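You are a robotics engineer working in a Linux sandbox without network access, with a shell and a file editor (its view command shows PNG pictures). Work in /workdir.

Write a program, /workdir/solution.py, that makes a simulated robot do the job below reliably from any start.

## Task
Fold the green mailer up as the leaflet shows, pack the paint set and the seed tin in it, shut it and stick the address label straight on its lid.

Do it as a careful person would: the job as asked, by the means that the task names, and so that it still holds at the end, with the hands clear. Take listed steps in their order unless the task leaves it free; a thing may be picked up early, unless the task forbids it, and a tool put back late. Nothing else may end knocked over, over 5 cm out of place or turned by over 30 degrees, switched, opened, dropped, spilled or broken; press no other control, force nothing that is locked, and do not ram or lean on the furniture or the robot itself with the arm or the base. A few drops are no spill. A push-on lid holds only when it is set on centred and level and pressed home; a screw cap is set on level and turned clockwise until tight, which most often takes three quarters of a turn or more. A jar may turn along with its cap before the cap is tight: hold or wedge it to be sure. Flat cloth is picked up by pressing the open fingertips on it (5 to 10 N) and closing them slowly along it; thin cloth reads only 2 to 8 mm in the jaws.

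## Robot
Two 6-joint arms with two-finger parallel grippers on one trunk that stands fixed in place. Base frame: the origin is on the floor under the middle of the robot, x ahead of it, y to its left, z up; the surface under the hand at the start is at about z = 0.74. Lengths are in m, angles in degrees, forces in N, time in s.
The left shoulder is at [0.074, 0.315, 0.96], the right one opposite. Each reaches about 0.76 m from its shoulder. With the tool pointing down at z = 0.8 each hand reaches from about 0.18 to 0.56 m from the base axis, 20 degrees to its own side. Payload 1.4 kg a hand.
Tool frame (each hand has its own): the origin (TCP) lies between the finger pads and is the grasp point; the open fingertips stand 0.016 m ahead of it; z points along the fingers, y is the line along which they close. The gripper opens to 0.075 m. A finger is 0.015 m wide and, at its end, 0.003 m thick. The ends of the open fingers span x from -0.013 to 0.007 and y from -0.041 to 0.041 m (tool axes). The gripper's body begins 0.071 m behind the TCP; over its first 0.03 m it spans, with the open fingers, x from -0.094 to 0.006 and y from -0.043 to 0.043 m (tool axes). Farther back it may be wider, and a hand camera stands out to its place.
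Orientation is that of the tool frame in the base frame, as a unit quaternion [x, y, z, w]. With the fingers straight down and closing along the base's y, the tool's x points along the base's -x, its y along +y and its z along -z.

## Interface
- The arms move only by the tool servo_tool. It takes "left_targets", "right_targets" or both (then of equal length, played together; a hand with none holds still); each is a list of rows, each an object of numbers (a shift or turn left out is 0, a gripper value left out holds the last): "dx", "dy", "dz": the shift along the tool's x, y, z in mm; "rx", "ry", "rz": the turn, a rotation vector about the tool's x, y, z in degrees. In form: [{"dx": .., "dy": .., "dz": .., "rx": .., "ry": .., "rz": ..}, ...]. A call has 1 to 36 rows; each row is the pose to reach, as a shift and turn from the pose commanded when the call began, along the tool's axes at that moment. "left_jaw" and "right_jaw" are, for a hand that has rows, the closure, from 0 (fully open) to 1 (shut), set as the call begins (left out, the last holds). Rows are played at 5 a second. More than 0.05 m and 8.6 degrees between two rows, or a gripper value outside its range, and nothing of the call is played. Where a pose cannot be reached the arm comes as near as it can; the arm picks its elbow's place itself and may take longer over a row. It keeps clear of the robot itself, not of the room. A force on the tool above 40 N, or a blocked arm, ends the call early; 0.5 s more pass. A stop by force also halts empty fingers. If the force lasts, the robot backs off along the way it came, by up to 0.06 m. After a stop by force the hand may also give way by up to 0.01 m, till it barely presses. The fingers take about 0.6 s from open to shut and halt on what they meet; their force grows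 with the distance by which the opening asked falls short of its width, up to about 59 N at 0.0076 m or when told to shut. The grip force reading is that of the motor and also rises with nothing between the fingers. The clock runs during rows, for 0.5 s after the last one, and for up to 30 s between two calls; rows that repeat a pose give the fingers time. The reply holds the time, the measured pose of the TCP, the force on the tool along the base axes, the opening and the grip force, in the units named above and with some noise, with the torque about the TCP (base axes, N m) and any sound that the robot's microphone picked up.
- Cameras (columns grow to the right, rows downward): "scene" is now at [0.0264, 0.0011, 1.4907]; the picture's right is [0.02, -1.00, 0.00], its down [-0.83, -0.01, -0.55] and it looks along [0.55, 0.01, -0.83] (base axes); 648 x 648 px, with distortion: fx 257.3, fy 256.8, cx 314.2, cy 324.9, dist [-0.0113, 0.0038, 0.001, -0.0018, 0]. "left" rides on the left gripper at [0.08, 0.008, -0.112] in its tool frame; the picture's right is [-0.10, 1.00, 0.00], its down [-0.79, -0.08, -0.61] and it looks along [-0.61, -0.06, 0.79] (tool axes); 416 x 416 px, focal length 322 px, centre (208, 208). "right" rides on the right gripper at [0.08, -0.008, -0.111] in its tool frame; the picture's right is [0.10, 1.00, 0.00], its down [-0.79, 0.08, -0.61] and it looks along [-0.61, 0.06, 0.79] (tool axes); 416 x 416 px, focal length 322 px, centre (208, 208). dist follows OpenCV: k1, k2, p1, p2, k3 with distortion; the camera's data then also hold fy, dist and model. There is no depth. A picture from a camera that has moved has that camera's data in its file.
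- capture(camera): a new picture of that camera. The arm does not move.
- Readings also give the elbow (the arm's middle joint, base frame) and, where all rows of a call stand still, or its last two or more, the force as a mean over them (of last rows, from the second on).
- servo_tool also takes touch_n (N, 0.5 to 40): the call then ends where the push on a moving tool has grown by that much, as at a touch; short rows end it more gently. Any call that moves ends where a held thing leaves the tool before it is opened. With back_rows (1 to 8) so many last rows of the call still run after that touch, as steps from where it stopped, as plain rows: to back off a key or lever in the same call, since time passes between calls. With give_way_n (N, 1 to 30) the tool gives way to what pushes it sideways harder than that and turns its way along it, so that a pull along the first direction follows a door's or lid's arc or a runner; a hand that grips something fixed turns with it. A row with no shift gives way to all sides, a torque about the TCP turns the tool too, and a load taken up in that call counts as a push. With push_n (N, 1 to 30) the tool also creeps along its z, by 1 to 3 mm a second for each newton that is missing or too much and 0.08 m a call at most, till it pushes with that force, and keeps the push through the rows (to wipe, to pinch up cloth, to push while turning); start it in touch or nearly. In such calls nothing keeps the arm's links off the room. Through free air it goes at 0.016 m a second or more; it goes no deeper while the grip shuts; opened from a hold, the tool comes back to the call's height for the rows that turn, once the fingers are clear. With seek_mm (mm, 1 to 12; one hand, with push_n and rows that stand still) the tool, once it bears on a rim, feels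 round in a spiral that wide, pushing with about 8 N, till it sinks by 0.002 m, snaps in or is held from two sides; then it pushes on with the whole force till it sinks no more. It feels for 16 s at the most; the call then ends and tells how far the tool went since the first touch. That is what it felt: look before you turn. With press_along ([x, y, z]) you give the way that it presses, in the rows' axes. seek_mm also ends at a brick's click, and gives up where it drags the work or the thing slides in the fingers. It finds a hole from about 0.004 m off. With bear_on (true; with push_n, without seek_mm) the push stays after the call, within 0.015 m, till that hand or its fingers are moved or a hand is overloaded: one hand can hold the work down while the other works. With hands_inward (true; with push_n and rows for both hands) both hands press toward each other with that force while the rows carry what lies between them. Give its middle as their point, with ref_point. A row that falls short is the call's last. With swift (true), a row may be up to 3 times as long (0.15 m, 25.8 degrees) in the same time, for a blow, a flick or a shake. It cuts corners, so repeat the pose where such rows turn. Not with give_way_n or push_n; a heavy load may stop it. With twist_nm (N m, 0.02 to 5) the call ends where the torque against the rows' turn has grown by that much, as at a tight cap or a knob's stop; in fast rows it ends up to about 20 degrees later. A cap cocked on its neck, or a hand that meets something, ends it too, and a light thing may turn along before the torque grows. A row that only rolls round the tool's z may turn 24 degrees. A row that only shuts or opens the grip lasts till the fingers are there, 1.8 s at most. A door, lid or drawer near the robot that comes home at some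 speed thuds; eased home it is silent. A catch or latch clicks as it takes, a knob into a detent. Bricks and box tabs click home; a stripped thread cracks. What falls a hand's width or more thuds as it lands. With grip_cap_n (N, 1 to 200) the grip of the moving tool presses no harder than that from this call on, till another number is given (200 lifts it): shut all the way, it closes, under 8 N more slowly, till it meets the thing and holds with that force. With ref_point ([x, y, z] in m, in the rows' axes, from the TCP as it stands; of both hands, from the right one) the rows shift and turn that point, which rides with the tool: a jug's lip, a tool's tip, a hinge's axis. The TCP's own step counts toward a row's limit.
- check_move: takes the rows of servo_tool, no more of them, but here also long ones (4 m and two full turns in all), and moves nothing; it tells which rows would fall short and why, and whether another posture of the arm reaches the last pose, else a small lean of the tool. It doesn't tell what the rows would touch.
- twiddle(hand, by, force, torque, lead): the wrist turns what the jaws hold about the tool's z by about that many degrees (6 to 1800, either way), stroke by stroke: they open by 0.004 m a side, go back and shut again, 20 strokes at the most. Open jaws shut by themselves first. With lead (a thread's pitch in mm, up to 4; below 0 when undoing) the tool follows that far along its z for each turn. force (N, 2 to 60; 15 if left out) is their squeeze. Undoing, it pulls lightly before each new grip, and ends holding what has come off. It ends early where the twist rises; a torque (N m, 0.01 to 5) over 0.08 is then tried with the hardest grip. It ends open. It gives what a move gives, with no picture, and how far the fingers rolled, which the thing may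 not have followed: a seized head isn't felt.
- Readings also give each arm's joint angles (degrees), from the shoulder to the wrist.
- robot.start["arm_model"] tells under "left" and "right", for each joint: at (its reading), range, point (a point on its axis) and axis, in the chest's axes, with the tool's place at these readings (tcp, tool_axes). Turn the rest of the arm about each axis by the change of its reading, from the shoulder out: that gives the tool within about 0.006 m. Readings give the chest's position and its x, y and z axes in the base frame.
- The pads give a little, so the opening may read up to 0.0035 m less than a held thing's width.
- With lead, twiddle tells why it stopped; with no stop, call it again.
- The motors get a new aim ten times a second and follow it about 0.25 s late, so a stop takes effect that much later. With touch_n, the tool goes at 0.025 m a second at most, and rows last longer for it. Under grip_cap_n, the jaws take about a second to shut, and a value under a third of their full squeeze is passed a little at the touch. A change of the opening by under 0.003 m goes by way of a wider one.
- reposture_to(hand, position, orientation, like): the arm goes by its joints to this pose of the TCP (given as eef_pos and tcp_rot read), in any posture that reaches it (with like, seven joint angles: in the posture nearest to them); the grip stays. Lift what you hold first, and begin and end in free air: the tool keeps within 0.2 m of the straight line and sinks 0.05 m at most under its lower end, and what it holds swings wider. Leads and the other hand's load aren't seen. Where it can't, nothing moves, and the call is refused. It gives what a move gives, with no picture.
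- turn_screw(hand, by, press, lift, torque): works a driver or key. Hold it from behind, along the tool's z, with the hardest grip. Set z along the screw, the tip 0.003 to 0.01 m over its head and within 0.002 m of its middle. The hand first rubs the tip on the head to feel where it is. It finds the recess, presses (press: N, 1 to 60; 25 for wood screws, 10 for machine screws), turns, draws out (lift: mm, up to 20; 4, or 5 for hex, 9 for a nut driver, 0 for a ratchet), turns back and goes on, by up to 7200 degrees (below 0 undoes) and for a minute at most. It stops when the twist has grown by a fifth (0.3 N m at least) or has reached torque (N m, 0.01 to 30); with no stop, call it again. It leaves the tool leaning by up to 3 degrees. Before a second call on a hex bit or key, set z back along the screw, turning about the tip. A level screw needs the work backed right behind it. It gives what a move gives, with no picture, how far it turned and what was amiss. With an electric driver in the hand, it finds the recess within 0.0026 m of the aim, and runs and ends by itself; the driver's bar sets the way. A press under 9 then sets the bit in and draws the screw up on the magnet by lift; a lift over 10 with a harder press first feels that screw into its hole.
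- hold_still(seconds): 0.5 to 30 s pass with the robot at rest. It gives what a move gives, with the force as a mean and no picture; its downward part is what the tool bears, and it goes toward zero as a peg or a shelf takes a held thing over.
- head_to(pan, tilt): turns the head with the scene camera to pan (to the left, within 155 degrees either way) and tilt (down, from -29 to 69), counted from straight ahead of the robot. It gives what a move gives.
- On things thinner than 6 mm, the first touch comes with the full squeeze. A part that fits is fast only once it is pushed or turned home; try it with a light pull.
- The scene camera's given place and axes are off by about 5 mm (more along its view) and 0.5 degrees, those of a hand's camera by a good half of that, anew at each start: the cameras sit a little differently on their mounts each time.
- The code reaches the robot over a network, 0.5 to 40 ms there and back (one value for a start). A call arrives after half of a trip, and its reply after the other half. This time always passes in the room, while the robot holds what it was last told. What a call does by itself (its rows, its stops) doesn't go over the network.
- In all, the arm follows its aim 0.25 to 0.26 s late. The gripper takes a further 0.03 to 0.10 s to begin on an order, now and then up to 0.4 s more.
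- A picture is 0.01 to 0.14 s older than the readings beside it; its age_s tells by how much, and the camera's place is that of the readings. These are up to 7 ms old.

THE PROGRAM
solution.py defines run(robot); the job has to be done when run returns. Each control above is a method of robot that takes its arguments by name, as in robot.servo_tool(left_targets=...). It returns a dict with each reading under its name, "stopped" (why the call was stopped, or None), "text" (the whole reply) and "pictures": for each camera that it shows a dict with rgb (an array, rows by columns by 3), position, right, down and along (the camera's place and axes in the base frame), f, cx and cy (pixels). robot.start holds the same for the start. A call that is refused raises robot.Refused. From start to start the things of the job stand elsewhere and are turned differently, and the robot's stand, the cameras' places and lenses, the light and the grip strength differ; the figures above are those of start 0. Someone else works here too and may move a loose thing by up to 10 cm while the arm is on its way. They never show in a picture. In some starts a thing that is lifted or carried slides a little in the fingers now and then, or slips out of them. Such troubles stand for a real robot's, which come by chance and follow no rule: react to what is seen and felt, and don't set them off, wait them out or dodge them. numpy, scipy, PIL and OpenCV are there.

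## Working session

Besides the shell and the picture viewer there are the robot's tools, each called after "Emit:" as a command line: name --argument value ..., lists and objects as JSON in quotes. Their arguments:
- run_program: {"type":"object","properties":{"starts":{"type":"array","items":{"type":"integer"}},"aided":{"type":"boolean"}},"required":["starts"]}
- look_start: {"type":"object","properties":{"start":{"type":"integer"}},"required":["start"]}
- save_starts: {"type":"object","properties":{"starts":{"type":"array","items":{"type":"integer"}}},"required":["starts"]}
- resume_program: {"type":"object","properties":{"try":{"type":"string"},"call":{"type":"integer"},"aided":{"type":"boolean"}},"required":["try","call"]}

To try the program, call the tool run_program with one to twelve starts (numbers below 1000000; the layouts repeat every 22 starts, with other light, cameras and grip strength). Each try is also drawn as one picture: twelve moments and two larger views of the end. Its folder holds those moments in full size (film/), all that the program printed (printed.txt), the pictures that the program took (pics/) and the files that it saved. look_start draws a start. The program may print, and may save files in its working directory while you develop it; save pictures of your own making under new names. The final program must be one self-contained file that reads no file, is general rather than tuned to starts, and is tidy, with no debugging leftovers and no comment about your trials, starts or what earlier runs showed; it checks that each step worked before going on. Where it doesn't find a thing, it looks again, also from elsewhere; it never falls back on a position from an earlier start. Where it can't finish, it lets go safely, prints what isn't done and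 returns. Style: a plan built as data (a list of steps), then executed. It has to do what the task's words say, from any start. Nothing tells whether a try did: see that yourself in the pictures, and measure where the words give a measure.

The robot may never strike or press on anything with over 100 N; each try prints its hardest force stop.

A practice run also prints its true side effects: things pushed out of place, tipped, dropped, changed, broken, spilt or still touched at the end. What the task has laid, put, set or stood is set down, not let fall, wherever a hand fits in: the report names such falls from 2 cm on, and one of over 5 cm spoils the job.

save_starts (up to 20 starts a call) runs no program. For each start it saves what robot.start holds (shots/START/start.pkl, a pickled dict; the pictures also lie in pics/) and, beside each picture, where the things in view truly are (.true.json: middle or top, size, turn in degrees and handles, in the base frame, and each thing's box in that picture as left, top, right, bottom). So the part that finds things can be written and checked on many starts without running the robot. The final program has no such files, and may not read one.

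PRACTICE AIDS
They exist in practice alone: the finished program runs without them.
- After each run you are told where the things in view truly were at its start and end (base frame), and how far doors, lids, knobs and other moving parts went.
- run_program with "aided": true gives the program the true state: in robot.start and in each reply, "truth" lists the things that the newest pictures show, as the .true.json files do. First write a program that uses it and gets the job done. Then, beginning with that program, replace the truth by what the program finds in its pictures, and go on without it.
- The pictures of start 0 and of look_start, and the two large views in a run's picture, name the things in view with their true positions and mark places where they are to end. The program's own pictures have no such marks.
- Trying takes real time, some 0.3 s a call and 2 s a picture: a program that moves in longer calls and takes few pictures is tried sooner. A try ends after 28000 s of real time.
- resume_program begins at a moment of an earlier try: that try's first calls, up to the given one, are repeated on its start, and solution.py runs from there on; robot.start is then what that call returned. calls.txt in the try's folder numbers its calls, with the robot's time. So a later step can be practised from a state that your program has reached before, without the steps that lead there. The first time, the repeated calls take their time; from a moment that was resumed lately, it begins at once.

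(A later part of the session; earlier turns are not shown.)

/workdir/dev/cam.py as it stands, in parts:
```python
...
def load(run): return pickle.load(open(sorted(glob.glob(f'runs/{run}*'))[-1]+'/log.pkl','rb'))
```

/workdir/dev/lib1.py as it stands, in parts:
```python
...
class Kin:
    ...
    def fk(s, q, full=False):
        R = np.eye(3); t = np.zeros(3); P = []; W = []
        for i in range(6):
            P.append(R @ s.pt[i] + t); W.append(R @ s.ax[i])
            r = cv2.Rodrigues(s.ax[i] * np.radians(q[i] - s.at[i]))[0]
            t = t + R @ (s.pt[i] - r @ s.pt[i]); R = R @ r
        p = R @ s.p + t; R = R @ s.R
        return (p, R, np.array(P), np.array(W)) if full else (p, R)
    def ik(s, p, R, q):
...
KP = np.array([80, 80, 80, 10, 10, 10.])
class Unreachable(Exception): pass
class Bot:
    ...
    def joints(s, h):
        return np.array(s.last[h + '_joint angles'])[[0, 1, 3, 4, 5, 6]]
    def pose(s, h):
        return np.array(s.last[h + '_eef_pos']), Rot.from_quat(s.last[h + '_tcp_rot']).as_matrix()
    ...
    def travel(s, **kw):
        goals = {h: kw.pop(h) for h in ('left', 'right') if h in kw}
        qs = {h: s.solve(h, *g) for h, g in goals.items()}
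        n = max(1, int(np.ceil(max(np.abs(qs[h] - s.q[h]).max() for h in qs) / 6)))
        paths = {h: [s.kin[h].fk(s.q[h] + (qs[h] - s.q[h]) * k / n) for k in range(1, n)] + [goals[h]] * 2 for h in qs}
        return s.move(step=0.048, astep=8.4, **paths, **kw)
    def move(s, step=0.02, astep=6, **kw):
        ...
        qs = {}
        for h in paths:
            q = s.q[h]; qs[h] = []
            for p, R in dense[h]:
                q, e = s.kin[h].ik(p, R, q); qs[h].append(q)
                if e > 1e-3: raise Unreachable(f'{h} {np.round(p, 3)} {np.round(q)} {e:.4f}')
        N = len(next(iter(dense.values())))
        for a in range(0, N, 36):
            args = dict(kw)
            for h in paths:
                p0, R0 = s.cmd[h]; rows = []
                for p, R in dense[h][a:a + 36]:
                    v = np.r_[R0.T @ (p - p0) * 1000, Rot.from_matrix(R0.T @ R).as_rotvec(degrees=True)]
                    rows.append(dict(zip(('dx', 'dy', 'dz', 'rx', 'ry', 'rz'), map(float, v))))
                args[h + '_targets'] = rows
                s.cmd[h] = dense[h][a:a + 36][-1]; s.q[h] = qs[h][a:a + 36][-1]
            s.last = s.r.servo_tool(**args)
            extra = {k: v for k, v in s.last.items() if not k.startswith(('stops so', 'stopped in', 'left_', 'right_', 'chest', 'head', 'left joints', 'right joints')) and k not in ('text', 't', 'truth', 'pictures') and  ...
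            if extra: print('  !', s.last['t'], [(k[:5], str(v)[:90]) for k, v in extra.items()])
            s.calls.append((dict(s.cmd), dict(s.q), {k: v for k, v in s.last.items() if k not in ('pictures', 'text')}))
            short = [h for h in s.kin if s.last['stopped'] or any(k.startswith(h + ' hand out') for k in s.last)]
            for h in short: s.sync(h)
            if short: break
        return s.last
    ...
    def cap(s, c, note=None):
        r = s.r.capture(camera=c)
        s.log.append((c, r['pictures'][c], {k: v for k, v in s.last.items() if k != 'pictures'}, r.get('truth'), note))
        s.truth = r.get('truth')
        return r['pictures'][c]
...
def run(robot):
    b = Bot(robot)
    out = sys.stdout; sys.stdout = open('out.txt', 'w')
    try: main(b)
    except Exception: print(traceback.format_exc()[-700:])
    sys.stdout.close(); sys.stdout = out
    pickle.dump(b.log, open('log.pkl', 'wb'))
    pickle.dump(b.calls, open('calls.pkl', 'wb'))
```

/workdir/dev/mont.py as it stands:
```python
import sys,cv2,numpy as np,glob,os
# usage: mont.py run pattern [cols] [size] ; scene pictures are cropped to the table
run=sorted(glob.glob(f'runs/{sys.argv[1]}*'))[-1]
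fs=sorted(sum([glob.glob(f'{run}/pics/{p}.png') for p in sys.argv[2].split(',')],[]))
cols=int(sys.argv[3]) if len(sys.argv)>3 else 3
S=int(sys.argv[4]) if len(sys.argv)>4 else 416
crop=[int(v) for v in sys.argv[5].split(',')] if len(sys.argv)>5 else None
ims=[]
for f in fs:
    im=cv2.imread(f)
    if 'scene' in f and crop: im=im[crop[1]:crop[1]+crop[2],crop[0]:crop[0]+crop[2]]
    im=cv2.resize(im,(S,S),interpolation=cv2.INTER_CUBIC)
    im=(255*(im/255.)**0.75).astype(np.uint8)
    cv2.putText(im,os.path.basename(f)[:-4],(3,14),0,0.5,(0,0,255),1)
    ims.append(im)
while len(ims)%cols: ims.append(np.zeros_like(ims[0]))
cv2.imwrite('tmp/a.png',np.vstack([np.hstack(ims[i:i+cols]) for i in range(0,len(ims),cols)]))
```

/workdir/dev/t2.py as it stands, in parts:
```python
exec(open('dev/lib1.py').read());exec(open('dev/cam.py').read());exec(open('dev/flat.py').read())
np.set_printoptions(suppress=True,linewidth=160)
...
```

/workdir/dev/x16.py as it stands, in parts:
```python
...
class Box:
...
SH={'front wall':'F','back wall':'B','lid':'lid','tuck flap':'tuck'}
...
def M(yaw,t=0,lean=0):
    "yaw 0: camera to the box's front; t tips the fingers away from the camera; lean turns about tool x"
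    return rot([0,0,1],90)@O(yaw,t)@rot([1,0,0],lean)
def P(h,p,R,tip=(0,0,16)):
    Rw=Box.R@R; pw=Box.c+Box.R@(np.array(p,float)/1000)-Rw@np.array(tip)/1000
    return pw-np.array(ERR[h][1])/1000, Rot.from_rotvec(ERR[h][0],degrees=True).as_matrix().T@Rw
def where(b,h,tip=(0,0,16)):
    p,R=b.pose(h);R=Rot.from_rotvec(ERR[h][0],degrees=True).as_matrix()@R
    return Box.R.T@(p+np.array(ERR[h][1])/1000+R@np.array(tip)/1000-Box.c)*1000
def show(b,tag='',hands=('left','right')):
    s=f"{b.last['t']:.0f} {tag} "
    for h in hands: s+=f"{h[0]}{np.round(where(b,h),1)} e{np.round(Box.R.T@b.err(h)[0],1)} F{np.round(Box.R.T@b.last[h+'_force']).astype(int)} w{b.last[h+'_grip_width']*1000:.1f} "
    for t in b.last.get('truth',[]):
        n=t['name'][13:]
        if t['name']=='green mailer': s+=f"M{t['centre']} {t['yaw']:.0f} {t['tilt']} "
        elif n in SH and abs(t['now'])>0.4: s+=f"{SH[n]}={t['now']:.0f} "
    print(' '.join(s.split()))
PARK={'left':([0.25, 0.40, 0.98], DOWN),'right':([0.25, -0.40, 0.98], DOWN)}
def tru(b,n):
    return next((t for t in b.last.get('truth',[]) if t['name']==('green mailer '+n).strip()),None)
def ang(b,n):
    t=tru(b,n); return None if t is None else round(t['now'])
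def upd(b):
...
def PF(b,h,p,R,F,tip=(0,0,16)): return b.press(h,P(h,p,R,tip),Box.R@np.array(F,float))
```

```bash
cd /workdir; python3 - <<'E'
import pickle,numpy as np
np.set_printoptions(suppress=True,linewidth=200)
C=pickle.load(open('runs/009_start16/calls.pkl','rb'))
for cmd,q,r in C:
    if 29<r['t']<40 or 48<r['t']<57:
        a=[t['now'] for t in r['truth'] if t['name'].endswith('front wall')]
        print(r['t'],a,r['right_force'],r['right_ft_torque'],np.round(np.array(r['right_joint angles'])[[0,1,3,4,5,6]]-q['right'],1))
E
python3 dev/mont.py 009 '0[0-9][1-9]_[lr]*,0[1-9]0_[lr]*' 3 350
```

```text
30.4 [0.9] [-9.5, -3.5, 3.3] [0.01, 0.1, 0.0] [ 0.8  0.5  0.7  6.8 -5.   1.1]
31.4 [0.8] [-5.8, 0.1, 2.8] [-0.08, 0.2, 0.06] [ 1.   0.9  1.   6.7 -5.2  1.4]
32.1 [0.9] [-3.5, 5.0, 0.9] [-0.05, 0.35, 0.06] [ 1.   1.1  1.   6.9 -5.4  1.3]
32.8 [0.9] [-8.1, -1.5, 0.2] [0.08, 0.11, -0.03] [ 1.   1.5  1.2  6.6 -5.5  1.4]
33.5 [1.4] [-12.1, -5.8, -0.1] [0.09, -0.02, -0.03] [ 1.1  1.9  1.1  6.4 -5.7  1.4]
34.4 [2.5] [-8.0, -1.8, -1.9] [0.15, 0.14, -0.04] [ 1.1  2.3  1.4  5.9 -5.8  1.6]
35.4 [7.3] [-9.0, -2.1, -2.2] [0.01, 0.06, -0.05] [ 1.2  2.4  1.6  5.5 -6.   1.6]
36.5 [12.9] [-7.9, -0.5, -5.0] [0.09, 0.07, -0.03] [ 1.3  2.3  1.9  5.3 -5.9  1.6]
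37.8 [-0.0] [2.0, 2.3, -1.2] [-0.02, 0.08, 0.05] [-0.6  0.8  0.2 -0.4 -0.4 -0.8]
38.7 [-0.0] [-0.1, -0.8, -1.2] [0.06, 0.05, 0.05] [-0.6  1.   0.4 -0.9 -0.4 -0.8]
48.8 [-0.0] [-9.3, -0.9, 5.5] [-0.06, 0.16, -0.07] [ 1.3 -0.1  0.9  5.7 -4.4  0.9]
49.7 [0.0] [-9.2, -3.1, 4.4] [-0.02, 0.19, 0.02] [ 1.3  0.3  1.1  6.  -5.   1.3]
50.4 [0.0] [-9.8, -4.9, 3.2] [0.03, 0.15, 0.02] [ 1.3  0.5  1.2  6.2 -5.4  1.4]
51.1 [-0.0] [-9.4, -0.7, 2.6] [-0.07, 0.18, -0.05] [ 1.2  1.   1.3  5.9 -5.8  1.4]
51.9 [-0.0] [-9.1, -1.2, 1.4] [-0.02, 0.12, -0.02] [ 1.3  1.4  1.4  5.5 -5.9  1.5]
52.8 [0.1] [-8.7, -0.1, -1.6] [-0.03, 0.06, -0.05] [ 1.4  2.   1.6  4.7 -6.   1.5]
53.7 [0.9] [0.7, 0.7, -3.0] [0.01, 0.14, 0.0] [-0.4  1.8  0.3  0.6 -1.8  0.7]
54.8 [0.9] [-1.3, -3.6, -0.2] [0.15, 0.01, -0.02] [-0.4  1.2  0.2 -1.2 -0.5 -0.4]
56.1 [0.9] [0.7, -0.1, -0.1] [0.02, -0.06, 0.03] [-0.6  1.2 -0.2 -0.4 -0.1 -0.7]
```

```bash
cd /workdir; python3 - <<'E'
s=open('dev/lib1.py').read()
s=s.replace("""            s.last = s.r.servo_tool(**args)
""","""            c = s.r.check_move(**{k: v for k, v in args.items() if k.endswith('_targets')})
            if 'fall short' in c['text']:
                s.cmd, s.q = before; raise Unreachable(c['text'][:200])
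            s.last = s.r.servo_tool(**args)
""").replace("            args = dict(kw)\n","            args = dict(kw); before = dict(s.cmd), dict(s.q)\n")
open('dev/lib1.py','w').write(s)
E
cat > dev/e4.py <<'E'
def cs(a): return np.cos(np.radians(a)),np.sin(np.radians(a))
def main(b):
    b.travel(**PARK,left_jaw=1,right_jaw=1); b.cap('scene')
    RL=M(-85,40); lean,jaw,f=8,0.6,4
    RR=M(90,0,lean); tip=(0,15,16)
    b.travel(left=P('left',[-25,42,40],RL),right=P('right',[30,-135,40],RR,tip),right_jaw=jaw)
    b.move(left=P('left',[-25,42,10],RL),right=P('right',[30,-135,10],RR,tip),step=0.01)
    b.move(left=PF(b,'left',[-25,42,9],RL,[0,0,-12]),right=P('right',[30,-135,-4],RR,tip),step=0.01)
    b.move(right=[PF(b,'right',[30,-122,0],RR,[0,0.5,-0.7],tip),PF(b,'right',[30,-122,0],RR,[-0.25*f,f,-0.7],tip)],step=0.004); show(b,'in',['right'])
    o=[]
    for a,u in ((0,0.3),(5,0.45),(10,0.5),(18,0.5),(25,0.5)):
        r=65;c,s=cs(a)
        b.move(right=PF(b,'right',[30,-56.5-r*c,r*s],RR,[-0.25*f,f*(c+u*s),f*(u*c-s)],tip),step=0.004); o.append((tru(b,'front wall')['now'],*np.round(where(b,'right',tip)[1:],1).tolist()))
    print(o)
    b.move(right=P('right',[40,-85,22],M(90,10,20),tip),step=0.004,astep=2); show(b,'under',['right']); b.cap('right')
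    b.move(left=[P('left',[-25,42,9],RL),P('left',[-25,42,20],RL),P('left',[-80,30,20],RL),P('left',[-80,30,9],RL),PF(b,'left',[-80,30,9],RL,[0,0,-10])],step=0.01); show(b)
    for a in (45,70,90,110,130,150):
        c,s=cs(a); r=42
        R=M(90,20,max(-35,min(20,100-a)))
        b.move(right=[P('right',[65,-95,15],M(90,20,20),tip),P('right',[65,-56.5-r*c-2*s,r*s],R,tip)],step=0.006,astep=3,right_jaw=0.2 if 0 else jaw); show(b,f'a{a}',['right'])
        if a==110: b.cap('right');b.cap('left')
        b.move(right=P('right',[65,-105,8],M(90,20,25),tip),step=0.006,astep=3); show(b,'rel',['right'])
        b.last=b.r.hold_still(seconds=5); print('  after 5 s',ang(b,'front wall'))
    b.cap('scene')
E
cat dev/lib1.py dev/x16.py dev/e4.py > solution.py
```

```text
(no output)
```

Emit:
run_program --starts '[16]' --aided true

```text
start 16: the program ran to its end; ended at 80 s after 53 calls; force stops 0; side effects: kit box is still touched; kit box front is still touched; picture: runs/010_start16/film.png
truly, at the start (base frame, m): green mailer middle [0.44, 0.021, 0.741], turned -94.0 degrees; paint set middle [0.459, 0.448, 0.758], turned 6.0 degrees; green mailer inside top [0.444, 0.021, 0.743], turned -94.0 degrees; seed tin middle [0.468, 0.358, 0.758], turned 6.0 degrees; address label middle [0.467, -0.293, 0.815], turned -100.0 degrees; green mailer left front ear middle [0.36, 0.141, 0.741], turned to -0.0 degrees (shut 90.0, open 0.0); green mailer left wall top middle [0.45, 0.181, 0.741], turned to 0.0 degrees (shut 90.0, open 0.0); green mailer left inner wall middle [0.452, 0.215, 0.741], turned to 0.0 degrees (shut 90.0, open 0.0); green mailer left outer wall middle [0.447, 0.146, 0.741], turned to -0.0 degrees (shut 90.0, open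 0.0); green mailer front wall middle [0.352, 0.026, 0.741], turned to 0.0 degrees (shut 90.0, open 0.0); green mailer left back ear middle [0.533, 0.13, 0.741], turned to 0.0 degrees (shut 90.0, open 0.0); label feeder middle [0.511, -0.301, 0.777], turned -100.0 degrees; gift board middle [0.464, 0.4, 0.744], turned 6.0 degrees; green mailer back wall middle [0.528, 0.016, 0.741], turned to -0.0 degrees (shut 90.0, open 0.0); green mailer right inner wall middle [0.428, -0.173, 0.741], turned to 0.0 degrees (shut 90.0, open 0.0); green mailer right front ear middle [0.346, -0.088, 0.741], turned to -0.0 degrees (shut 90.0, open 0.0)
truly, at the end (base frame, m): green mailer middle [0.44, 0.021, 0.741], turned -93.0 degrees; green mailer inside top [0.444, 0.021, 0.743], turned -93.0 degrees; seed tin middle [0.468, 0.358, 0.758], turned 6.0 degrees; address label middle [0.467, -0.293, 0.815], turned -100.0 degrees; green mailer right front ear middle [0.347, -0.089, 0.742], turned to -0.0 degrees (shut 90.0, open 0.0); green mailer left outer wall middle [0.447, 0.146, 0.741], turned to 0.0 degrees (shut 90.0, open 0.0); green mailer left back ear middle [0.533, 0.131, 0.742], turned to 0.0 degrees (shut 90.0, open 0.0); green mailer front wall middle [0.353, 0.026, 0.742], turned to -0.0 degrees (shut 90.0, open 0.0); green mailer left wall top middle [0.449, 0.18, 0.742], turned to -0.0 degrees (shut 90.0, open 0.0); green mailer back wall middle [0.528, 0.016, 0.741], turned to 0.0 degrees (shut 90.0, open 0.0); green mailer right outer wall middle [0.433, -0.104, 0.742], turned to 0.0 degrees (shut 90.0, open 0.0); green mailer left inner wall middle [0.451, 0.215, 0.742], turned to -0.0 degrees (shut 90.0, open 0.0); green mailer left front ear middle [0.36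, 0.141, 0.741], turned to 0.0 degrees (shut 90.0, open 0.0); green mailer right wall top middle [0.431, -0.139, 0.742], turned to -0.0 degrees (shut 90.0, open 0.0); green mailer left lid wing middle [0.621, 0.116, 0.741], turned to 0.0 degrees (shut 90.0, open 0.0); green mailer right inner wall middle [0.429, -0.173, 0.742], turned to -0.0 degrees (shut 90.0, open 0.0)
truly, parts that move: green mailer left front ear turns from 90 (shut) to 0 (open) degrees: -0 at the start, -0 to -0 on the way, 0 at the end; green mailer left wall top turns from 90 (shut) to 0 (open) degrees: 0 at the start, 0 to 0 on the way, -0 at the end; green mailer left inner wall turns from 90 (shut) to 0 (open) degrees: 0 at the start, 0 to 0 on the way, -0 at the end; green mailer left outer wall turns from 90 (shut) to 0 (open) degrees: -0 at the start, -0 to -0 on the way, 0 at the end; green mailer front wall turns from 90 (shut) to 0 (open) degrees: 0 at the start, 0 to 2.6 on the way, -0 at the end; green mailer left back ear turns from 90 (shut) to 0 (open) degrees: 0 at the start, 0 to 0 on the way, 0 at the end; green mailer back wall turns from 90 (shut) to 0 (open) degrees: -0 at the start, -0 to -0 on the way, 0 at the end; green mailer right inner wall turns from 90 (shut) to 0 (open) degrees: 0 at the start, 0 to 0 on the way, -0 at the end
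```

```bash
cd /workdir; R=$(ls -d runs/* | tail -1); cat $R/out.txt
```

```text
12 in r[ 29.3 -104.1 3.1] e[ 12. -21.1 -6.5] F[ 7 -7 2] w30.2 M[0.44, 0.021, 0.741] -94 0
[(0.5, -118.4, 2.1), (2.6, -118.4, 4.7), (0.8, -98.1, 18.4), (0.8, -91.9, 28.8), (0.8, -88.1, 34.2)]
18 under r[ 41.6 -71.3 25.3] e[ 0.7 -0.3 -1.8] F[-2 1 -1] w30.3 M[0.44, 0.021, 0.741] -93 0 F=1
24 l[-80.9 29.9 7.5] e[18.8 29.4 34.5] F[ 1 -2 10] w0.0 r[ 42. -71.4 25.1] e[ 1. -0.4 -2. ] F[-2 1 -1] w30.3 M[0.44, 0.021, 0.741] -93 0 F=1
26 a45 r[ 67. -73.8 32.7] e[ 0.2 -0.3 -1.7] F[-1 -1 -2] w30.3 M[0.44, 0.021, 0.741] -93 0 F=1
27 rel r[ 66.1 -88.5 17.5] e[-1.1 2.8 3.5] F[0 2 3] w30.3 M[0.44, 0.021, 0.741] -93 0
  after 5 s 0
35 a70 r[ 67.9 -60.1 42.1] e[ 1.1 -1.4 -2.1] F[ 2 -4 0] w29.7 M[0.44, 0.021, 0.741] -93 0
37 rel r[ 67. -88.3 17.5] e[-0.2 3.1 3.5] F[0 1 2] w29.7 M[0.44, 0.021, 0.741] -93 0
  after 5 s 0
46 a90 r[ 65.5 -43.5 46.2] e[-0.3 0.2 1.7] F[ 2 -3 0] w30.0 M[0.44, 0.021, 0.741] -93 0
48 rel r[ 66.3 -86.9 18.2] e[-0.8 4.4 4.1] F[ 2 0 -1] w29.9 M[0.44, 0.021, 0.741] -93 0
  after 5 s 0
57 a110 r[ 64. -28.9 39.6] e[-0.1 0.3 2.6] F[ 3 -7 0] w29.8 M[0.44, 0.021, 0.741] -93 0
60 rel r[ 66.5 -84.7 18.2] e[-0.7 6.4 4.1] F[-1 2 0] w29.8 M[0.44, 0.021, 0.741] -93 0
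  after 5 s 0
70 a130 r[ 58.2 -12. 24.7] e[-4.1 5.6 -0.2] F[ 5 -11 0] w30.0 M[0.44, 0.021, 0.741] -93 0
75 rel r[ 64.9 -85.1 18.2] e[-2.2 6. 4.1] F[-2 2 0] w30.0 M[0.44, 0.021, 0.741] -93 0
  after 5 s 0
135, in run
    try: main(b)
         ~~~~^^^
  File "solution.py", line 198, in main
    b.move(right=[P('right',[65,-95,15],M(90,20,20),tip),P('right',[65,-56.5-r*c-2*s,r*s],R,tip)],step=0.006,astep=3,right_jaw=0.2 if 0 else jaw); show(b,f'a{a}',['right'])
    ~~~~~~^^^^^^^^^^^^^^^^^^^^^^^^^^^^^^^^^^^^^^^^^^^^^^^^^^^^^^^^^^^^^^^^^^^^^^^^^^^^^^^^^^^^^^^^^^^^^^^^^^^^^^^^^^^^^^^^^^^^^^^^^^^^^^^^^^^^^^^
  File "solution.py", line 92, in move
    if e > 1e-3: raise Unreachable(f'{h} {np.round(p, 3)} {np.round(q)} {e:.4f}')
                 ^^^^^^^^^^^^^^^^^^^^^^^^^^^^^^^^^^^^^^^^^^^^^^^^^^^^^^^^^^^^^^^^
<run_path>.Unreachable: right [ 0.427 -0.037  0.767] [ 28.  84.  21.  86.  56. -72.] 0.0444
```

```bash
cd /workdir; cat > dev/e4.py <<'E'
def cs(a): return np.cos(np.radians(a)),np.sin(np.radians(a))
def dq(b,h): return np.round(b.joints(h)-b.q[h],1)
def main(b):
    b.travel(**PARK,left_jaw=1,right_jaw=1); b.cap('scene')
    RL=M(-95,35); jaw=0.6; tip=(0,15,16)
    for lean,f in ((8,7),(12,8),(5,10),(15,10)):
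        upd(b)
        RR=M(90,0,lean)
        b.travel(left=P('left',[-15,46,40],RL),right=P('right',[25,-135,40],RR,tip),right_jaw=jaw)
        b.move(left=P('left',[-15,46,10],RL),right=P('right',[25,-135,10],RR,tip),step=0.01)
        b.move(left=PF(b,'left',[-15,46,9],RL,[0,0,-20]),right=P('right',[25,-135,-4],RR,tip),step=0.01)
        try:
            b.move(right=[PF(b,'right',[25,-120,0],RR,[0,0.5,-1],tip),PF(b,'right',[25,-120,0],RR,[0,f,-1.5],tip)],step=0.004); show(b,'in',['right']);print(dq(b,'right'))
            path=[]
            for a,u in ((0,0.2),(6,0.3),(12,0.3),(20,0.3)):
                r=63.5;c,s=cs(a)
                path.append(PF(b,'right',[25,-56.5-r*c,r*s],RR,[0,f*(c+u*s),f*(u*c-s)],tip))
            b.move(right=path,step=0.008); show(b,'up',['right']);print(dq(b,'right'))
            b.move(right=P('right',[40,-85,22],M(90,10,25),tip),step=0.004,astep=2); show(b,'under',['right']); b.cap('right')
        except Unreachable as e: print(e)
        if ang(b,'front wall')>10: break
        b.move(right=P('right',[25,-135,40],RR,tip))
        b.move(left=[P('left',[-15,46,9],RL),P('left',[-15,46,30],RL)])
    else: return
    b.move(left=[P('left',[-15,46,9],RL),P('left',[-15,46,20],RL),P('left',[-80,30,20],RL),P('left',[-80,30,9],RL),PF(b,'left',[-80,30,9],RL,[0,0,-12])],step=0.01); show(b)
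    for a in (45,70,90,110,130,150):
        upd(b)
        c,s=cs(a); r=42
        R=M(90,25,max(-20,min(20,100-a)))
        b.move(right=[P('right',[65,-95,15],M(90,20,20),tip),P('right',[65,-56.5-r*c-2*s,r*s],R,tip)],step=0.006,astep=3); show(b,f'a{a}',['right']);print(dq(b,'right'))
        if a==110: b.cap('right');b.cap('left')
        b.move(right=P('right',[65,-105,8],M(90,20,25),tip),step=0.006,astep=3); show(b,'rel',['right'])
        b.last=b.r.hold_still(seconds=5); print('  after 5 s',ang(b,'front wall'))
    b.cap('scene')
E
sed -i 's/print(traceback.format_exc()\[-700:\])/print([f.lineno for f in traceback.extract_tb(sys.exc_info()[2])], repr(sys.exc_info()[1]))/' dev/lib1.py
cat dev/lib1.py dev/x16.py dev/e4.py > solution.py
```

```text
(no output)
```

Emit:
run_program --starts '[16]' --aided true

```text
start 16: the program ran to its end; ended at 71 s after 71 calls; force stops 1, the hardest at 40 N; side effects: none; picture: runs/011_start16/film.png
truly, at the start (base frame, m): green mailer middle [0.44, 0.021, 0.741], turned -94.0 degrees; paint set middle [0.459, 0.448, 0.758], turned 6.0 degrees; green mailer inside top [0.444, 0.021, 0.743], turned -94.0 degrees; seed tin middle [0.468, 0.358, 0.758], turned 6.0 degrees; address label middle [0.467, -0.293, 0.815], turned -100.0 degrees; green mailer left front ear middle [0.36, 0.141, 0.741], turned to -0.0 degrees (shut 90.0, open 0.0); green mailer left wall top middle [0.45, 0.181, 0.741], turned to 0.0 degrees (shut 90.0, open 0.0); green mailer left inner wall middle [0.452, 0.215, 0.741], turned to 0.0 degrees (shut 90.0, open 0.0); green mailer left outer wall middle [0.447, 0.146, 0.741], turned to -0.0 degrees (shut 90.0, open 0.0); green mailer front wall middle [0.352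, 0.026, 0.741], turned to 0.0 degrees (shut 90.0, open 0.0); green mailer left back ear middle [0.533, 0.13, 0.741], turned to 0.0 degrees (shut 90.0, open 0.0); label feeder middle [0.511, -0.301, 0.777], turned -100.0 degrees; gift board middle [0.464, 0.4, 0.744], turned 6.0 degrees; green mailer back wall middle [0.528, 0.016, 0.741], turned to -0.0 degrees (shut 90.0, open 0.0); green mailer right inner wall middle [0.428, -0.173, 0.741], turned to 0.0 degrees (shut 90.0, open 0.0); green mailer right front ear middle [0.346, -0.088, 0.741], turned to -0.0 degrees (shut 90.0, open 0.0)
truly, at the end (base frame, m): green mailer middle [0.471, 0.018, 0.742], turned -81.0 degrees; paint set middle [0.459, 0.448, 0.758], turned 6.0 degrees; green mailer inside top [0.475, 0.019, 0.743], turned -81.0 degrees; seed tin middle [0.468, 0.358, 0.758], turned 6.0 degrees; green mailer back wall middle [0.558, 0.032, 0.742], turned to 0.1 degrees (shut 90.0, open 0.0); green mailer front wall middle [0.384, 0.005, 0.742], turned to 0.1 degrees (shut 90.0, open 0.0); green mailer left back ear middle [0.539, 0.145, 0.742], turned to 0.1 degrees (shut 90.0, open 0.0); green mailer left outer wall middle [0.452, 0.142, 0.742], turned to 0.5 degrees (shut 90.0, open 0.0); green mailer right front ear middle [0.403, -0.108, 0.742], turned to 0.3 degrees (shut 90.0, open 0.0); green mailer left wall top middle [0.446, 0.176, 0.742], turned to -0.1 degrees (shut 90.0, open 0.0); green mailer lid middle [0.643, 0.045, 0.742], turned to -0.1 degrees (shut 90.0, open 0.0); green mailer left front ear middle [0.368, 0.119, 0.742], turned to 0.2 degrees (shut 90.0, open 0.0); green mailer right back ear middle [0.574, -0.082, 0.742], turned to 0.1 degrees (shut 90.0, open 0.0); green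 mailer right outer wall middle [0.49, -0.105, 0.742], turned to 0.2 degrees (shut 90.0, open 0.0); green mailer left lid wing middle [0.627, 0.149, 0.742], turned to 0.0 degrees (shut 90.0, open 0.0); green mailer left inner wall middle [0.441, 0.21, 0.742], turned to -0.0 degrees (shut 90.0, open 0.0)
truly, parts that move: green mailer left front ear turns from 90 (shut) to 0 (open) degrees: -0 at the start, -0 to 0.2 on the way, 0.2 at the end; green mailer left wall top turns from 90 (shut) to 0 (open) degrees: 0 at the start, -0.1 to 0 on the way, -0.1 at the end; green mailer left inner wall turns from 90 (shut) to 0 (open) degrees: 0 at the start, 0 to 0 on the way, -0 at the end; green mailer left outer wall turns from 90 (shut) to 0 (open) degrees: -0 at the start, -0 to 0.7 on the way, 0.5 at the end; green mailer front wall turns from 90 (shut) to 0 (open) degrees: 0 at the start, 0 to 6.3 on the way, 0.1 at the end; green mailer left back ear turns from 90 (shut) to 0 (open) degrees: 0 at the start, 0 to 0.1 on the way, 0.1 at the end; green mailer back wall turns from 90 (shut) to 0 (open) degrees: -0 at the start, -0 to 1.8 on the way, 0.1 at the end; green mailer right inner wall turns from 90 (shut) to 0 (open) degrees: 0 at the start, 0 to 0 on the way, 0 at the end
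```

```bash
cd /workdir; R=$(ls -d runs/* | tail -1); cat $R/out.txt
```

```text
13 in r[ 25.4 -102.7 3.1] e[ 7.4 -36.3 -9.2] F[ 1 -8 2] w30.5 M[0.44, 0.021, 0.741] -93 0
[ 1.5  0.2  0.5  5.4 -5.5  1.6]
15 up r[ 29.4 -98. 16.5] e[ 12. -38.7 -21. ] F[ 0 -6 -3] w30.5 M[0.443, 0.02, 0.743] -92 2 F=6 B=2
[ 1.5  1.   2.   4.  -5.3  1.4]
  ! 16.0 [('stopp', 'stopped in row 4 (left hand): the force on the tool passed its limit at 40 N (the readings')]
16 under r[ 31.1 -96.3 20.4] e[0. 0. 0.] F[ 2 -1 1] w30.1 M[0.444, 0.019, 0.742] -91 0
27 in r[ 26.8 -101.5 5.1] e[ 10.1 -39.3 -13.3] F[-3 -4 2] w30.7 M[0.445, 0.019, 0.741] -91 0
[ 1.6  0.1  1.2  6.1 -5.   1.5]
28 up r[ 22.8 -63.8 29. ] e[ 6.9 -10.7 -15.4] F[-1 1 -3] w30.1 M[0.45, 0.018, 0.741] -89 0
[ 0.2  1.5  0.5  1.2 -1.3  0.2]
31 under r[ 43. -70.6 25. ] e[ 1.8 0.7 -3.3] F[-3 1 -1] w30.1 M[0.45, 0.018, 0.741] -89 0
44 in r[ 32.7 -94.7 2.7] e[ 19.7 -51.5 -19. ] F[ 6 -12 1] w30.7 M[0.455, 0.018, 0.741] -87 0 Lo=0
[ 1.6  0.6  1.7  8.8 -4.9  1.5]
46 up r[ 14.5 -37. 43.2] e[ 2.8 -4.1 -4.3] F[ 0 1 -1] w30.0 M[0.461, 0.018, 0.741] -85 0 Lo=1
[ 0.   0.3  0.2  0.5 -0.1  0.4]
49 under r[ 43.8 -70.2 25.6] e[ 2.5 1.1 -2.6] F[-1 1 0] w30.0 M[0.461, 0.018, 0.741] -85 0 Lo=1
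63 in r[ 31.7 -95.8 8. ] e[ 18.3 -46.4 -23.3] F[ 2 -8 2] w30.5 M[0.466, 0.018, 0.741] -83 0 F=0 Lo=1
[ 1.4  0.4  1.9  8.5 -3.7  1.3]
64 up r[ 11.8 -40.6 54.7] e[-0.5 -1.7 -3.9] F[-2 1 -3] w30.0 M[0.471, 0.019, 0.741] -81 0 Lo=1
[ 0.3  0.4  0.5 -0.9  0.1 -0.4]
68 under r[ 42.1 -71. 26. ] e[ 0.8 0.3 -2.2] F[ 0 1 -1] w30.0 M[0.471, 0.019, 0.741] -81 0 Lo=1
```

```bash
cd /workdir; cat >> dev/x16.py <<'E'
def cs(a): return np.cos(np.radians(a)),np.sin(np.radians(a))
def dq(b,h): return np.round(b.joints(h)-b.q[h],1)
def force(b,h):
    k=b.kin[h];q,_=k.ik(*b.pose(h),b.joints(h));p,R,Pj,W=k.fk(q,True)
    J=np.cross(W,p+R[:,2]*0.012-Pj);w=1/np.array([.4,.6,.6,.07,.07,.07])
    return np.round(Box.R.T@np.linalg.lstsq(J*w[:,None],np.radians(b.q[h]-q)*KP*w,rcond=None)[0],1)
def show(b,tag='',hands=('left','right')):
    s=f"{b.last['t']:.0f} {tag} "
    for h in hands: s+=f"{h[0]}{np.round(where(b,h)).astype(int).tolist()} F{force(b,h).tolist()} w{b.last[h+'_grip_width']*1000:.0f} "
    for t in b.last.get('truth',[]):
        n=t['name'][13:]
        if t['name']=='green mailer': s+=f"M{np.round(Box.R.T@(t['centre']-Box.c)*1000).astype(int).tolist()} {t['yaw']:.0f} {t['tilt']} "
        elif n in SH and abs(t['now'])>1.4: s+=f"{SH[n]}={t['now']:.0f} "
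    print(' '.join(s.split()).replace(', ',','))
E
cat > dev/e4.py <<'E'
def main(b):
    b.travel(**PARK,left_jaw=1,right_jaw=1); b.cap('scene')
    RL=M(-95,35)
    b.travel(left=P('left',[0,45,30],RL))
    b.move(left=[P('left',[0,45,9],RL),PF(b,'left',[0,45,9],RL,[0,0,-3]),PF(b,'left',[0,-20,9],RL,[0,0,-3]),P('left',[0,-15,30],RL)],step=0.008); show(b,'drag');upd(b)
    RR=M(70,10,12)
    b.travel(left=P('left',[-80,0,30],RL),right=P('right',[70,-140,30],RR))
    b.move(left=[P('left',[-80,0,9],RL),PF(b,'left',[-80,0,9],RL,[0,0,-14])],step=0.008)
    b.cap('right')
    b.move(right=[P('right',[70,-135,-25],RR),P('right',[70,-118,-25],RR)],step=0.008);show(b,'in')
    for y,z in ((-114,-18),(-112,-12),(-110,-6),(-107,0),(-104,6),(-100,12),(-94,18)):
        b.move(right=P('right',[70,y,z],RR),step=0.005);show(b,'',['right'])
    if ang(b,'front wall')<10: return
    for a in (45,70,90,110,130,150):
        upd(b)
        R=M(80,20,max(-20,min(12,100-a)))
        path=[]
        for aa in np.linspace(30,a,4):
            c,s=cs(aa); r=42;path.append(P('right',[70,-56.5-r*c-2*s,r*s],M(80,20,max(-15,min(12,100-aa)))))
        b.move(right=path,step=0.006,astep=3); show(b,f'a{a}',['right'])
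        if a==110: b.cap('right');b.cap('left');b.cap('scene')
        b.move(right=path[::-1]+[P('right',[70,-112,8],M(80,20,12))],step=0.006,astep=3); show(b,'rel',['right'])
        b.last=b.r.hold_still(seconds=3); print('  after 3 s',ang(b,'front wall'))
E
cat dev/lib1.py dev/x16.py dev/e4.py > solution.py
```

```text
(no output)
```

Emit:
run_program --starts '[16]' --aided true

```text
start 16: the program ran to its end; ended at 26 s after 28 calls; force stops 0; side effects: kit box is still touched; picture: runs/012_start16/film.png
truly, at the start (base frame, m): green mailer middle [0.44, 0.021, 0.741], turned -94.0 degrees; paint set middle [0.459, 0.448, 0.758], turned 6.0 degrees; green mailer inside top [0.444, 0.021, 0.743], turned -94.0 degrees; seed tin middle [0.468, 0.358, 0.758], turned 6.0 degrees; address label middle [0.467, -0.293, 0.815], turned -100.0 degrees; green mailer left front ear middle [0.36, 0.141, 0.741], turned to -0.0 degrees (shut 90.0, open 0.0); green mailer left wall top middle [0.45, 0.181, 0.741], turned to 0.0 degrees (shut 90.0, open 0.0); green mailer left inner wall middle [0.452, 0.215, 0.741], turned to 0.0 degrees (shut 90.0, open 0.0); green mailer left outer wall middle [0.447, 0.146, 0.741], turned to -0.0 degrees (shut 90.0, open 0.0); green mailer front wall middle [0.352, 0.026, 0.741], turned to 0.0 degrees (shut 90.0, open 0.0); green mailer left back ear middle [0.533, 0.13, 0.741], turned to 0.0 degrees (shut 90.0, open 0.0); label feeder middle [0.511, -0.301, 0.777], turned -100.0 degrees; gift board middle [0.464, 0.4, 0.744], turned 6.0 degrees; green mailer back wall middle [0.528, 0.016, 0.741], turned to -0.0 degrees (shut 90.0, open 0.0); green mailer right inner wall middle [0.428, -0.173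, 0.741], turned to 0.0 degrees (shut 90.0, open 0.0); green mailer right front ear middle [0.346, -0.088, 0.741], turned to -0.0 degrees (shut 90.0, open 0.0)
truly, at the end (base frame, m): green mailer middle [0.416, 0.021, 0.743], turned -91.0 degrees; paint set middle [0.459, 0.448, 0.758], turned 6.0 degrees; green mailer inside top [0.42, 0.021, 0.744], turned -91.0 degrees; seed tin middle [0.468, 0.358, 0.758], turned 6.0 degrees; green mailer left outer wall middle [0.418, 0.146, 0.742], turned to 0.9 degrees (shut 90.0, open 0.0); green mailer right front ear middle [0.328, -0.092, 0.746], turned to 0.0 degrees (shut 90.0, open 0.0); green mailer left wall top middle [0.418, 0.181, 0.742], turned to 0.0 degrees (shut 90.0, open 0.0); green mailer left front ear middle [0.331, 0.137, 0.744], turned to 0.4 degrees (shut 90.0, open 0.0); green mailer front wall middle [0.328, 0.023, 0.745], turned to 4.1 degrees (shut 90.0, open 0.0); green mailer left back ear middle [0.504, 0.135, 0.741], turned to 0.7 degrees (shut 90.0, open 0.0); green mailer left inner wall middle [0.418, 0.216, 0.742], turned to 0.0 degrees (shut 90.0, open 0.0); green mailer back wall middle [0.504, 0.02, 0.743], turned to 0.0 degrees (shut 90.0, open 0.0); green mailer right outer wall middle [0.414, -0.104, 0.744], turned to 0.1 degrees (shut 90.0, open 0.0); green mailer left lid wing middle [0.592, 0.124, 0.742], turned to 0.6 degrees (shut 90.0, open 0.0); green mailer lid middle [0.59, 0.019, 0.743], turned to 0.0 degrees (shut 90.0, open 0.0); green mailer right back ear middle [0.501, -0.095, 0.744], turned to 0.0 degrees (shut 90.0, open 0.0)
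truly, parts that move: green mailer left front ear turns from 90 (shut) to 0 (open) degrees: -0 at the start, -0 to 0.4 on the way, 0.4 at the end; green mailer left wall top turns from 90 (shut) to 0 (open) degrees: 0 at the start, 0 to 0 on the way, 0 at the end; green mailer left inner wall turns from 90 (shut) to 0 (open) degrees: 0 at the start, 0 to 0 on the way, 0 at the end; green mailer left outer wall turns from 90 (shut) to 0 (open) degrees: -0 at the start, -0 to 0.9 on the way, 0.9 at the end; green mailer front wall turns from 90 (shut) to 0 (open) degrees: 0 at the start, 0 to 4.1 on the way, 4.1 at the end; green mailer left back ear turns from 90 (shut) to 0 (open) degrees: 0 at the start, 0 to 0.7 on the way, 0.7 at the end; green mailer back wall turns from 90 (shut) to 0 (open) degrees: -0 at the start, -0 to -0 on the way, 0 at the end; green mailer right inner wall turns from 90 (shut) to 0 (open) degrees: 0 at the start, 0 to 0 on the way, 0 at the end
```

```bash
cd /workdir; R=$(ls -d runs/* | tail -1); cat $R/out.txt
```

```text
11 drag l[-1,-16,25] F[-0.6,-0.4,1.9] w0 r[442,-157,222] F[-0.2,0.0,0.8] w0 M[1,-29,1] -93 0
20 in l[-83,-2,6] F[0.1,-0.1,-12.8] w0 r[71,-129,-24] F[-0.3,2.5,-3.7] w0 M[0,0,1] -93 0
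21 r[73,-126,-22] F[0.0,1.9,0.0] w0 M[0,2,1] -92 0
22 r[74,-126,-19] F[0.4,1.5,2.6] w0 M[0,2,1] -92 0 F=2
23 r[75,-124,-13] F[0.3,1.6,2.3] w0 M[0,2,1] -92 0
24 r[76,-122,-8] F[0.2,1.8,2.5] w0 M[0,2,1] -92 0
25 r[77,-121,-4] F[0.4,1.8,3.9] w0 M[0,2,1] -92 0
26 r[79,-121,0] F[0.4,2.2,4.5] w0 M[0,2,1] -92 0
26 r[82,-115,7] F[-0.1,2.4,3.4] w0 M[1,5,3] -91 1 F=4
```

```bash
cd /workdir; python3 - <<'E'
s=open('dev/e4.py').read()
s=s.replace("PF(b,'left',[0,45,9],RL,[0,0,-3]),PF(b,'left',[0,-20,9],RL,[0,0,-3]),P('left',[0,-15,30],RL)","PF(b,'left',[0,45,6],RL,[0,0,-6]),PF(b,'left',[0,-25,6],RL,[0,-1,-6]),P('left',[0,-20,30],RL)")
s=s.replace("[-80,0,","[-55,10,").replace("RL=M(-95,35)","RL=M(-95,40)")
open('dev/e4.py','w').write(s)
E
cat dev/lib1.py dev/x16.py dev/e4.py > solution.py
for g in osmesa egl; do MUJOCO_GL=$g python3 -c "
import mujoco;print(mujoco.__version__)
m=mujoco.MjModel.from_xml_string('<mujoco><worldbody><geom size=\"1\"/></worldbody></mujoco>');r=mujoco.Renderer(m);print('ok')" 2>&1 | tail -2 | cut -c1-150; done
```

```text
                                        ^^^^^^^^^^^^^^^^
AttributeError: 'NoneType' object has no attribute 'glGetError'
                         ^^^^^^^^^^^^^^^^^^^^^^^^^^^^^^
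AttributeError: 'NoneType' object has no attribute 'eglQueryString'
```

Emit:
run_program --starts '[16]' --aided true

```text
start 16: the program ran to its end; ended at 28 s after 28 calls; force stops 0; side effects: kit box is still touched; picture: runs/013_start16/film.png
truly, at the start (base frame, m): green mailer middle [0.44, 0.021, 0.741], turned -94.0 degrees; paint set middle [0.459, 0.448, 0.758], turned 6.0 degrees; green mailer inside top [0.444, 0.021, 0.743], turned -94.0 degrees; seed tin middle [0.468, 0.358, 0.758], turned 6.0 degrees; address label middle [0.467, -0.293, 0.815], turned -100.0 degrees; green mailer left front ear middle [0.36, 0.141, 0.741], turned to -0.0 degrees (shut 90.0, open 0.0); green mailer left wall top middle [0.45, 0.181, 0.741], turned to 0.0 degrees (shut 90.0, open 0.0); green mailer left inner wall middle [0.452, 0.215, 0.741], turned to 0.0 degrees (shut 90.0, open 0.0); green mailer left outer wall middle [0.447, 0.146, 0.741], turned to -0.0 degrees (shut 90.0, open 0.0); green mailer front wall middle [0.352, 0.026, 0.741], turned to 0.0 degrees (shut 90.0, open 0.0); green mailer left back ear middle [0.533, 0.13, 0.741], turned to 0.0 degrees (shut 90.0, open 0.0); label feeder middle [0.511, -0.301, 0.777], turned -100.0 degrees; gift board middle [0.464, 0.4, 0.744], turned 6.0 degrees; green mailer back wall middle [0.528, 0.016, 0.741], turned to -0.0 degrees (shut 90.0, open 0.0); green mailer right inner wall middle [0.428, -0.173, 0.741], turned to 0.0 degrees (shut 90.0, open 0.0); green mailer right front ear middle [0.346, -0.088, 0.741], turned to -0.0 degrees (shut 90.0, open 0.0)
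truly, at the end (base frame, m): green mailer middle [0.398, 0.025, 0.741], turned -90.0 degrees; paint set middle [0.459, 0.448, 0.758], turned 6.0 degrees; green mailer inside top [0.402, 0.025, 0.743], turned -90.0 degrees; seed tin middle [0.468, 0.358, 0.758], turned 6.0 degrees; address label middle [0.467, -0.293, 0.815], turned -100.0 degrees; green mailer right front ear middle [0.312, -0.091, 0.742], turned to 0.0 degrees (shut 90.0, open 0.0); green mailer left outer wall middle [0.398, 0.15, 0.741], turned to 0.0 degrees (shut 90.0, open 0.0); green mailer front wall middle [0.31, 0.024, 0.742], turned to 0.8 degrees (shut 90.0, open 0.0); green mailer left back ear middle [0.484, 0.14, 0.742], turned to 0.0 degrees (shut 90.0, open 0.0); green mailer left wall top middle [0.398, 0.184, 0.742], turned to -0.0 degrees (shut 90.0, open 0.0); green mailer back wall middle [0.486, 0.025, 0.742], turned to 0.0 degrees (shut 90.0, open 0.0); green mailer left front ear middle [0.311, 0.139, 0.742], turned to 0.1 degrees (shut 90.0, open 0.0); green mailer right outer wall middle [0.398, -0.1, 0.742], turned to 0.1 degrees (shut 90.0, open 0.0); green mailer left inner wall middle [0.397, 0.219, 0.742], turned to -0.0 degrees (shut 90.0, open 0.0); green mailer right wall top middle [0.398, -0.135, 0.742], turned to -0.0 degrees (shut 90.0, open 0.0); green mailer left lid wing middle [0.572, 0.13, 0.742], turned to 0.0 degrees (shut 90.0, open 0.0)
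truly, parts that move: green mailer left front ear turns from 90 (shut) to 0 (open) degrees: -0 at the start, -0 to 0.1 on the way, 0.1 at the end; green mailer left wall top turns from 90 (shut) to 0 (open) degrees: 0 at the start, 0 to 0 on the way, -0 at the end; green mailer left inner wall turns from 90 (shut) to 0 (open) degrees: 0 at the start, 0 to 0 on the way, -0 at the end; green mailer left outer wall turns from 90 (shut) to 0 (open) degrees: -0 at the start, -0 to -0 on the way, 0 at the end; green mailer front wall turns from 90 (shut) to 0 (open) degrees: 0 at the start, 0 to 4.3 on the way, 0.8 at the end; green mailer left back ear turns from 90 (shut) to 0 (open) degrees: 0 at the start, 0 to 0 on the way, 0 at the end; green mailer back wall turns from 90 (shut) to 0 (open) degrees: -0 at the start, -0 to -0 on the way, 0 at the end; green mailer right inner wall turns from 90 (shut) to 0 (open) degrees: 0 at the start, 0 to 0 on the way, -0 at the end
```

```bash
cd /workdir; R=$(ls -d runs/* | tail -1); cat $R/out.txt
```

```text
13 drag l[-1,-20,27] F[-0.4,-0.4,1.1] w0 r[442,-157,222] F[-0.2,-0.0,0.8] w0 M[-2,-49,1] -94 0
22 in l[-57,9,7] F[-0.0,-0.2,-13.3] w0 r[72,-130,-24] F[-0.3,2.8,-4.0] w0 M[0,0,1] -94 0
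22 r[74,-128,-23] F[0.1,2.3,0.5] w0 M[0,1,1] -93 0
23 r[75,-126,-19] F[0.3,1.8,2.8] w0 M[1,2,1] -93 0 F=2
24 r[77,-123,-13] F[-0.1,1.7,2.2] w0 M[1,3,1] -92 0 F=3
25 r[78,-121,-7] F[-0.1,1.7,2.3] w0 M[1,4,1] -92 0 F=4
26 r[78,-117,-2] F[-0.1,1.5,2.6] w0 M[0,5,1] -91 0 F=3
27 r[79,-115,4] F[-0.1,1.7,2.7] w0 M[0,6,1] -91 0 F=4
28 r[73,-99,15] F[-0.0,0.7,0.9] w0 M[0,7,1] -90 0
```

```bash
cd /workdir; cat > dev/e4.py <<'E'
def main(b):
    b.travel(**PARK,left_jaw=1,right_jaw=0.5); b.cap('scene')
    RL=M(-95,40);tip=(0,19,16)
    b.travel(left=P('left',[0,45,30],RL))
    b.move(left=[P('left',[0,45,9],RL),PF(b,'left',[0,45,6],RL,[0,0,-6]),PF(b,'left',[0,-25,6],RL,[0,-1,-6]),P('left',[0,-20,30],RL)],step=0.008); show(b,'drag');upd(b)
    RR=M(90,0,28)
    b.travel(left=P('left',[-45,10,30],RL),right=P('right',[50,-135,30],RR,tip))
    b.move(left=[P('left',[-45,10,9],RL),PF(b,'left',[-45,10,9],RL,[0,0,-15])],step=0.008)
    b.move(right=[P('right',[50,-135,-12],RR,tip),PF(b,'right',[50,-114,-11],RR,[0,4,0],tip)],step=0.006);show(b,'in');b.cap('right')
    for y,z in ((-113,-5),(-112,0),(-111,5),(-109,10),(-106,15),(-100,20),(-94,24),(-86,28)):
        b.move(right=PF(b,'right',[50,y,z],RR,[0,3,1],tip),step=0.005);show(b,'',['right'])
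    if ang(b,'front wall')<10: return
    for a in (45,70,90,110,130,150):
        upd(b)
        path=[]
        for aa in np.linspace(30,a,4):
            c,s=cs(aa); r=42;path.append(PF(b,'right',[70,-56.5-r*c,r*s],M(90,25,max(-10,min(20,100-aa))),[0,2*s,2*c],tip))
        b.move(right=path,step=0.006,astep=3,right_jaw=0.3); show(b,f'a{a}',['right']);tip=(0,26,16)
        if a==110: b.cap('right');b.cap('left');b.cap('scene')
        b.move(right=path[::-1]+[P('right',[70,-112,8],M(90,25,20),tip)],step=0.006,astep=3); show(b,'rel',['right'])
        b.last=b.r.hold_still(seconds=3); print('  after 3 s',ang(b,'front wall'))
E
cat dev/lib1.py dev/x16.py dev/e4.py > solution.py
```

```text
(no output)
```

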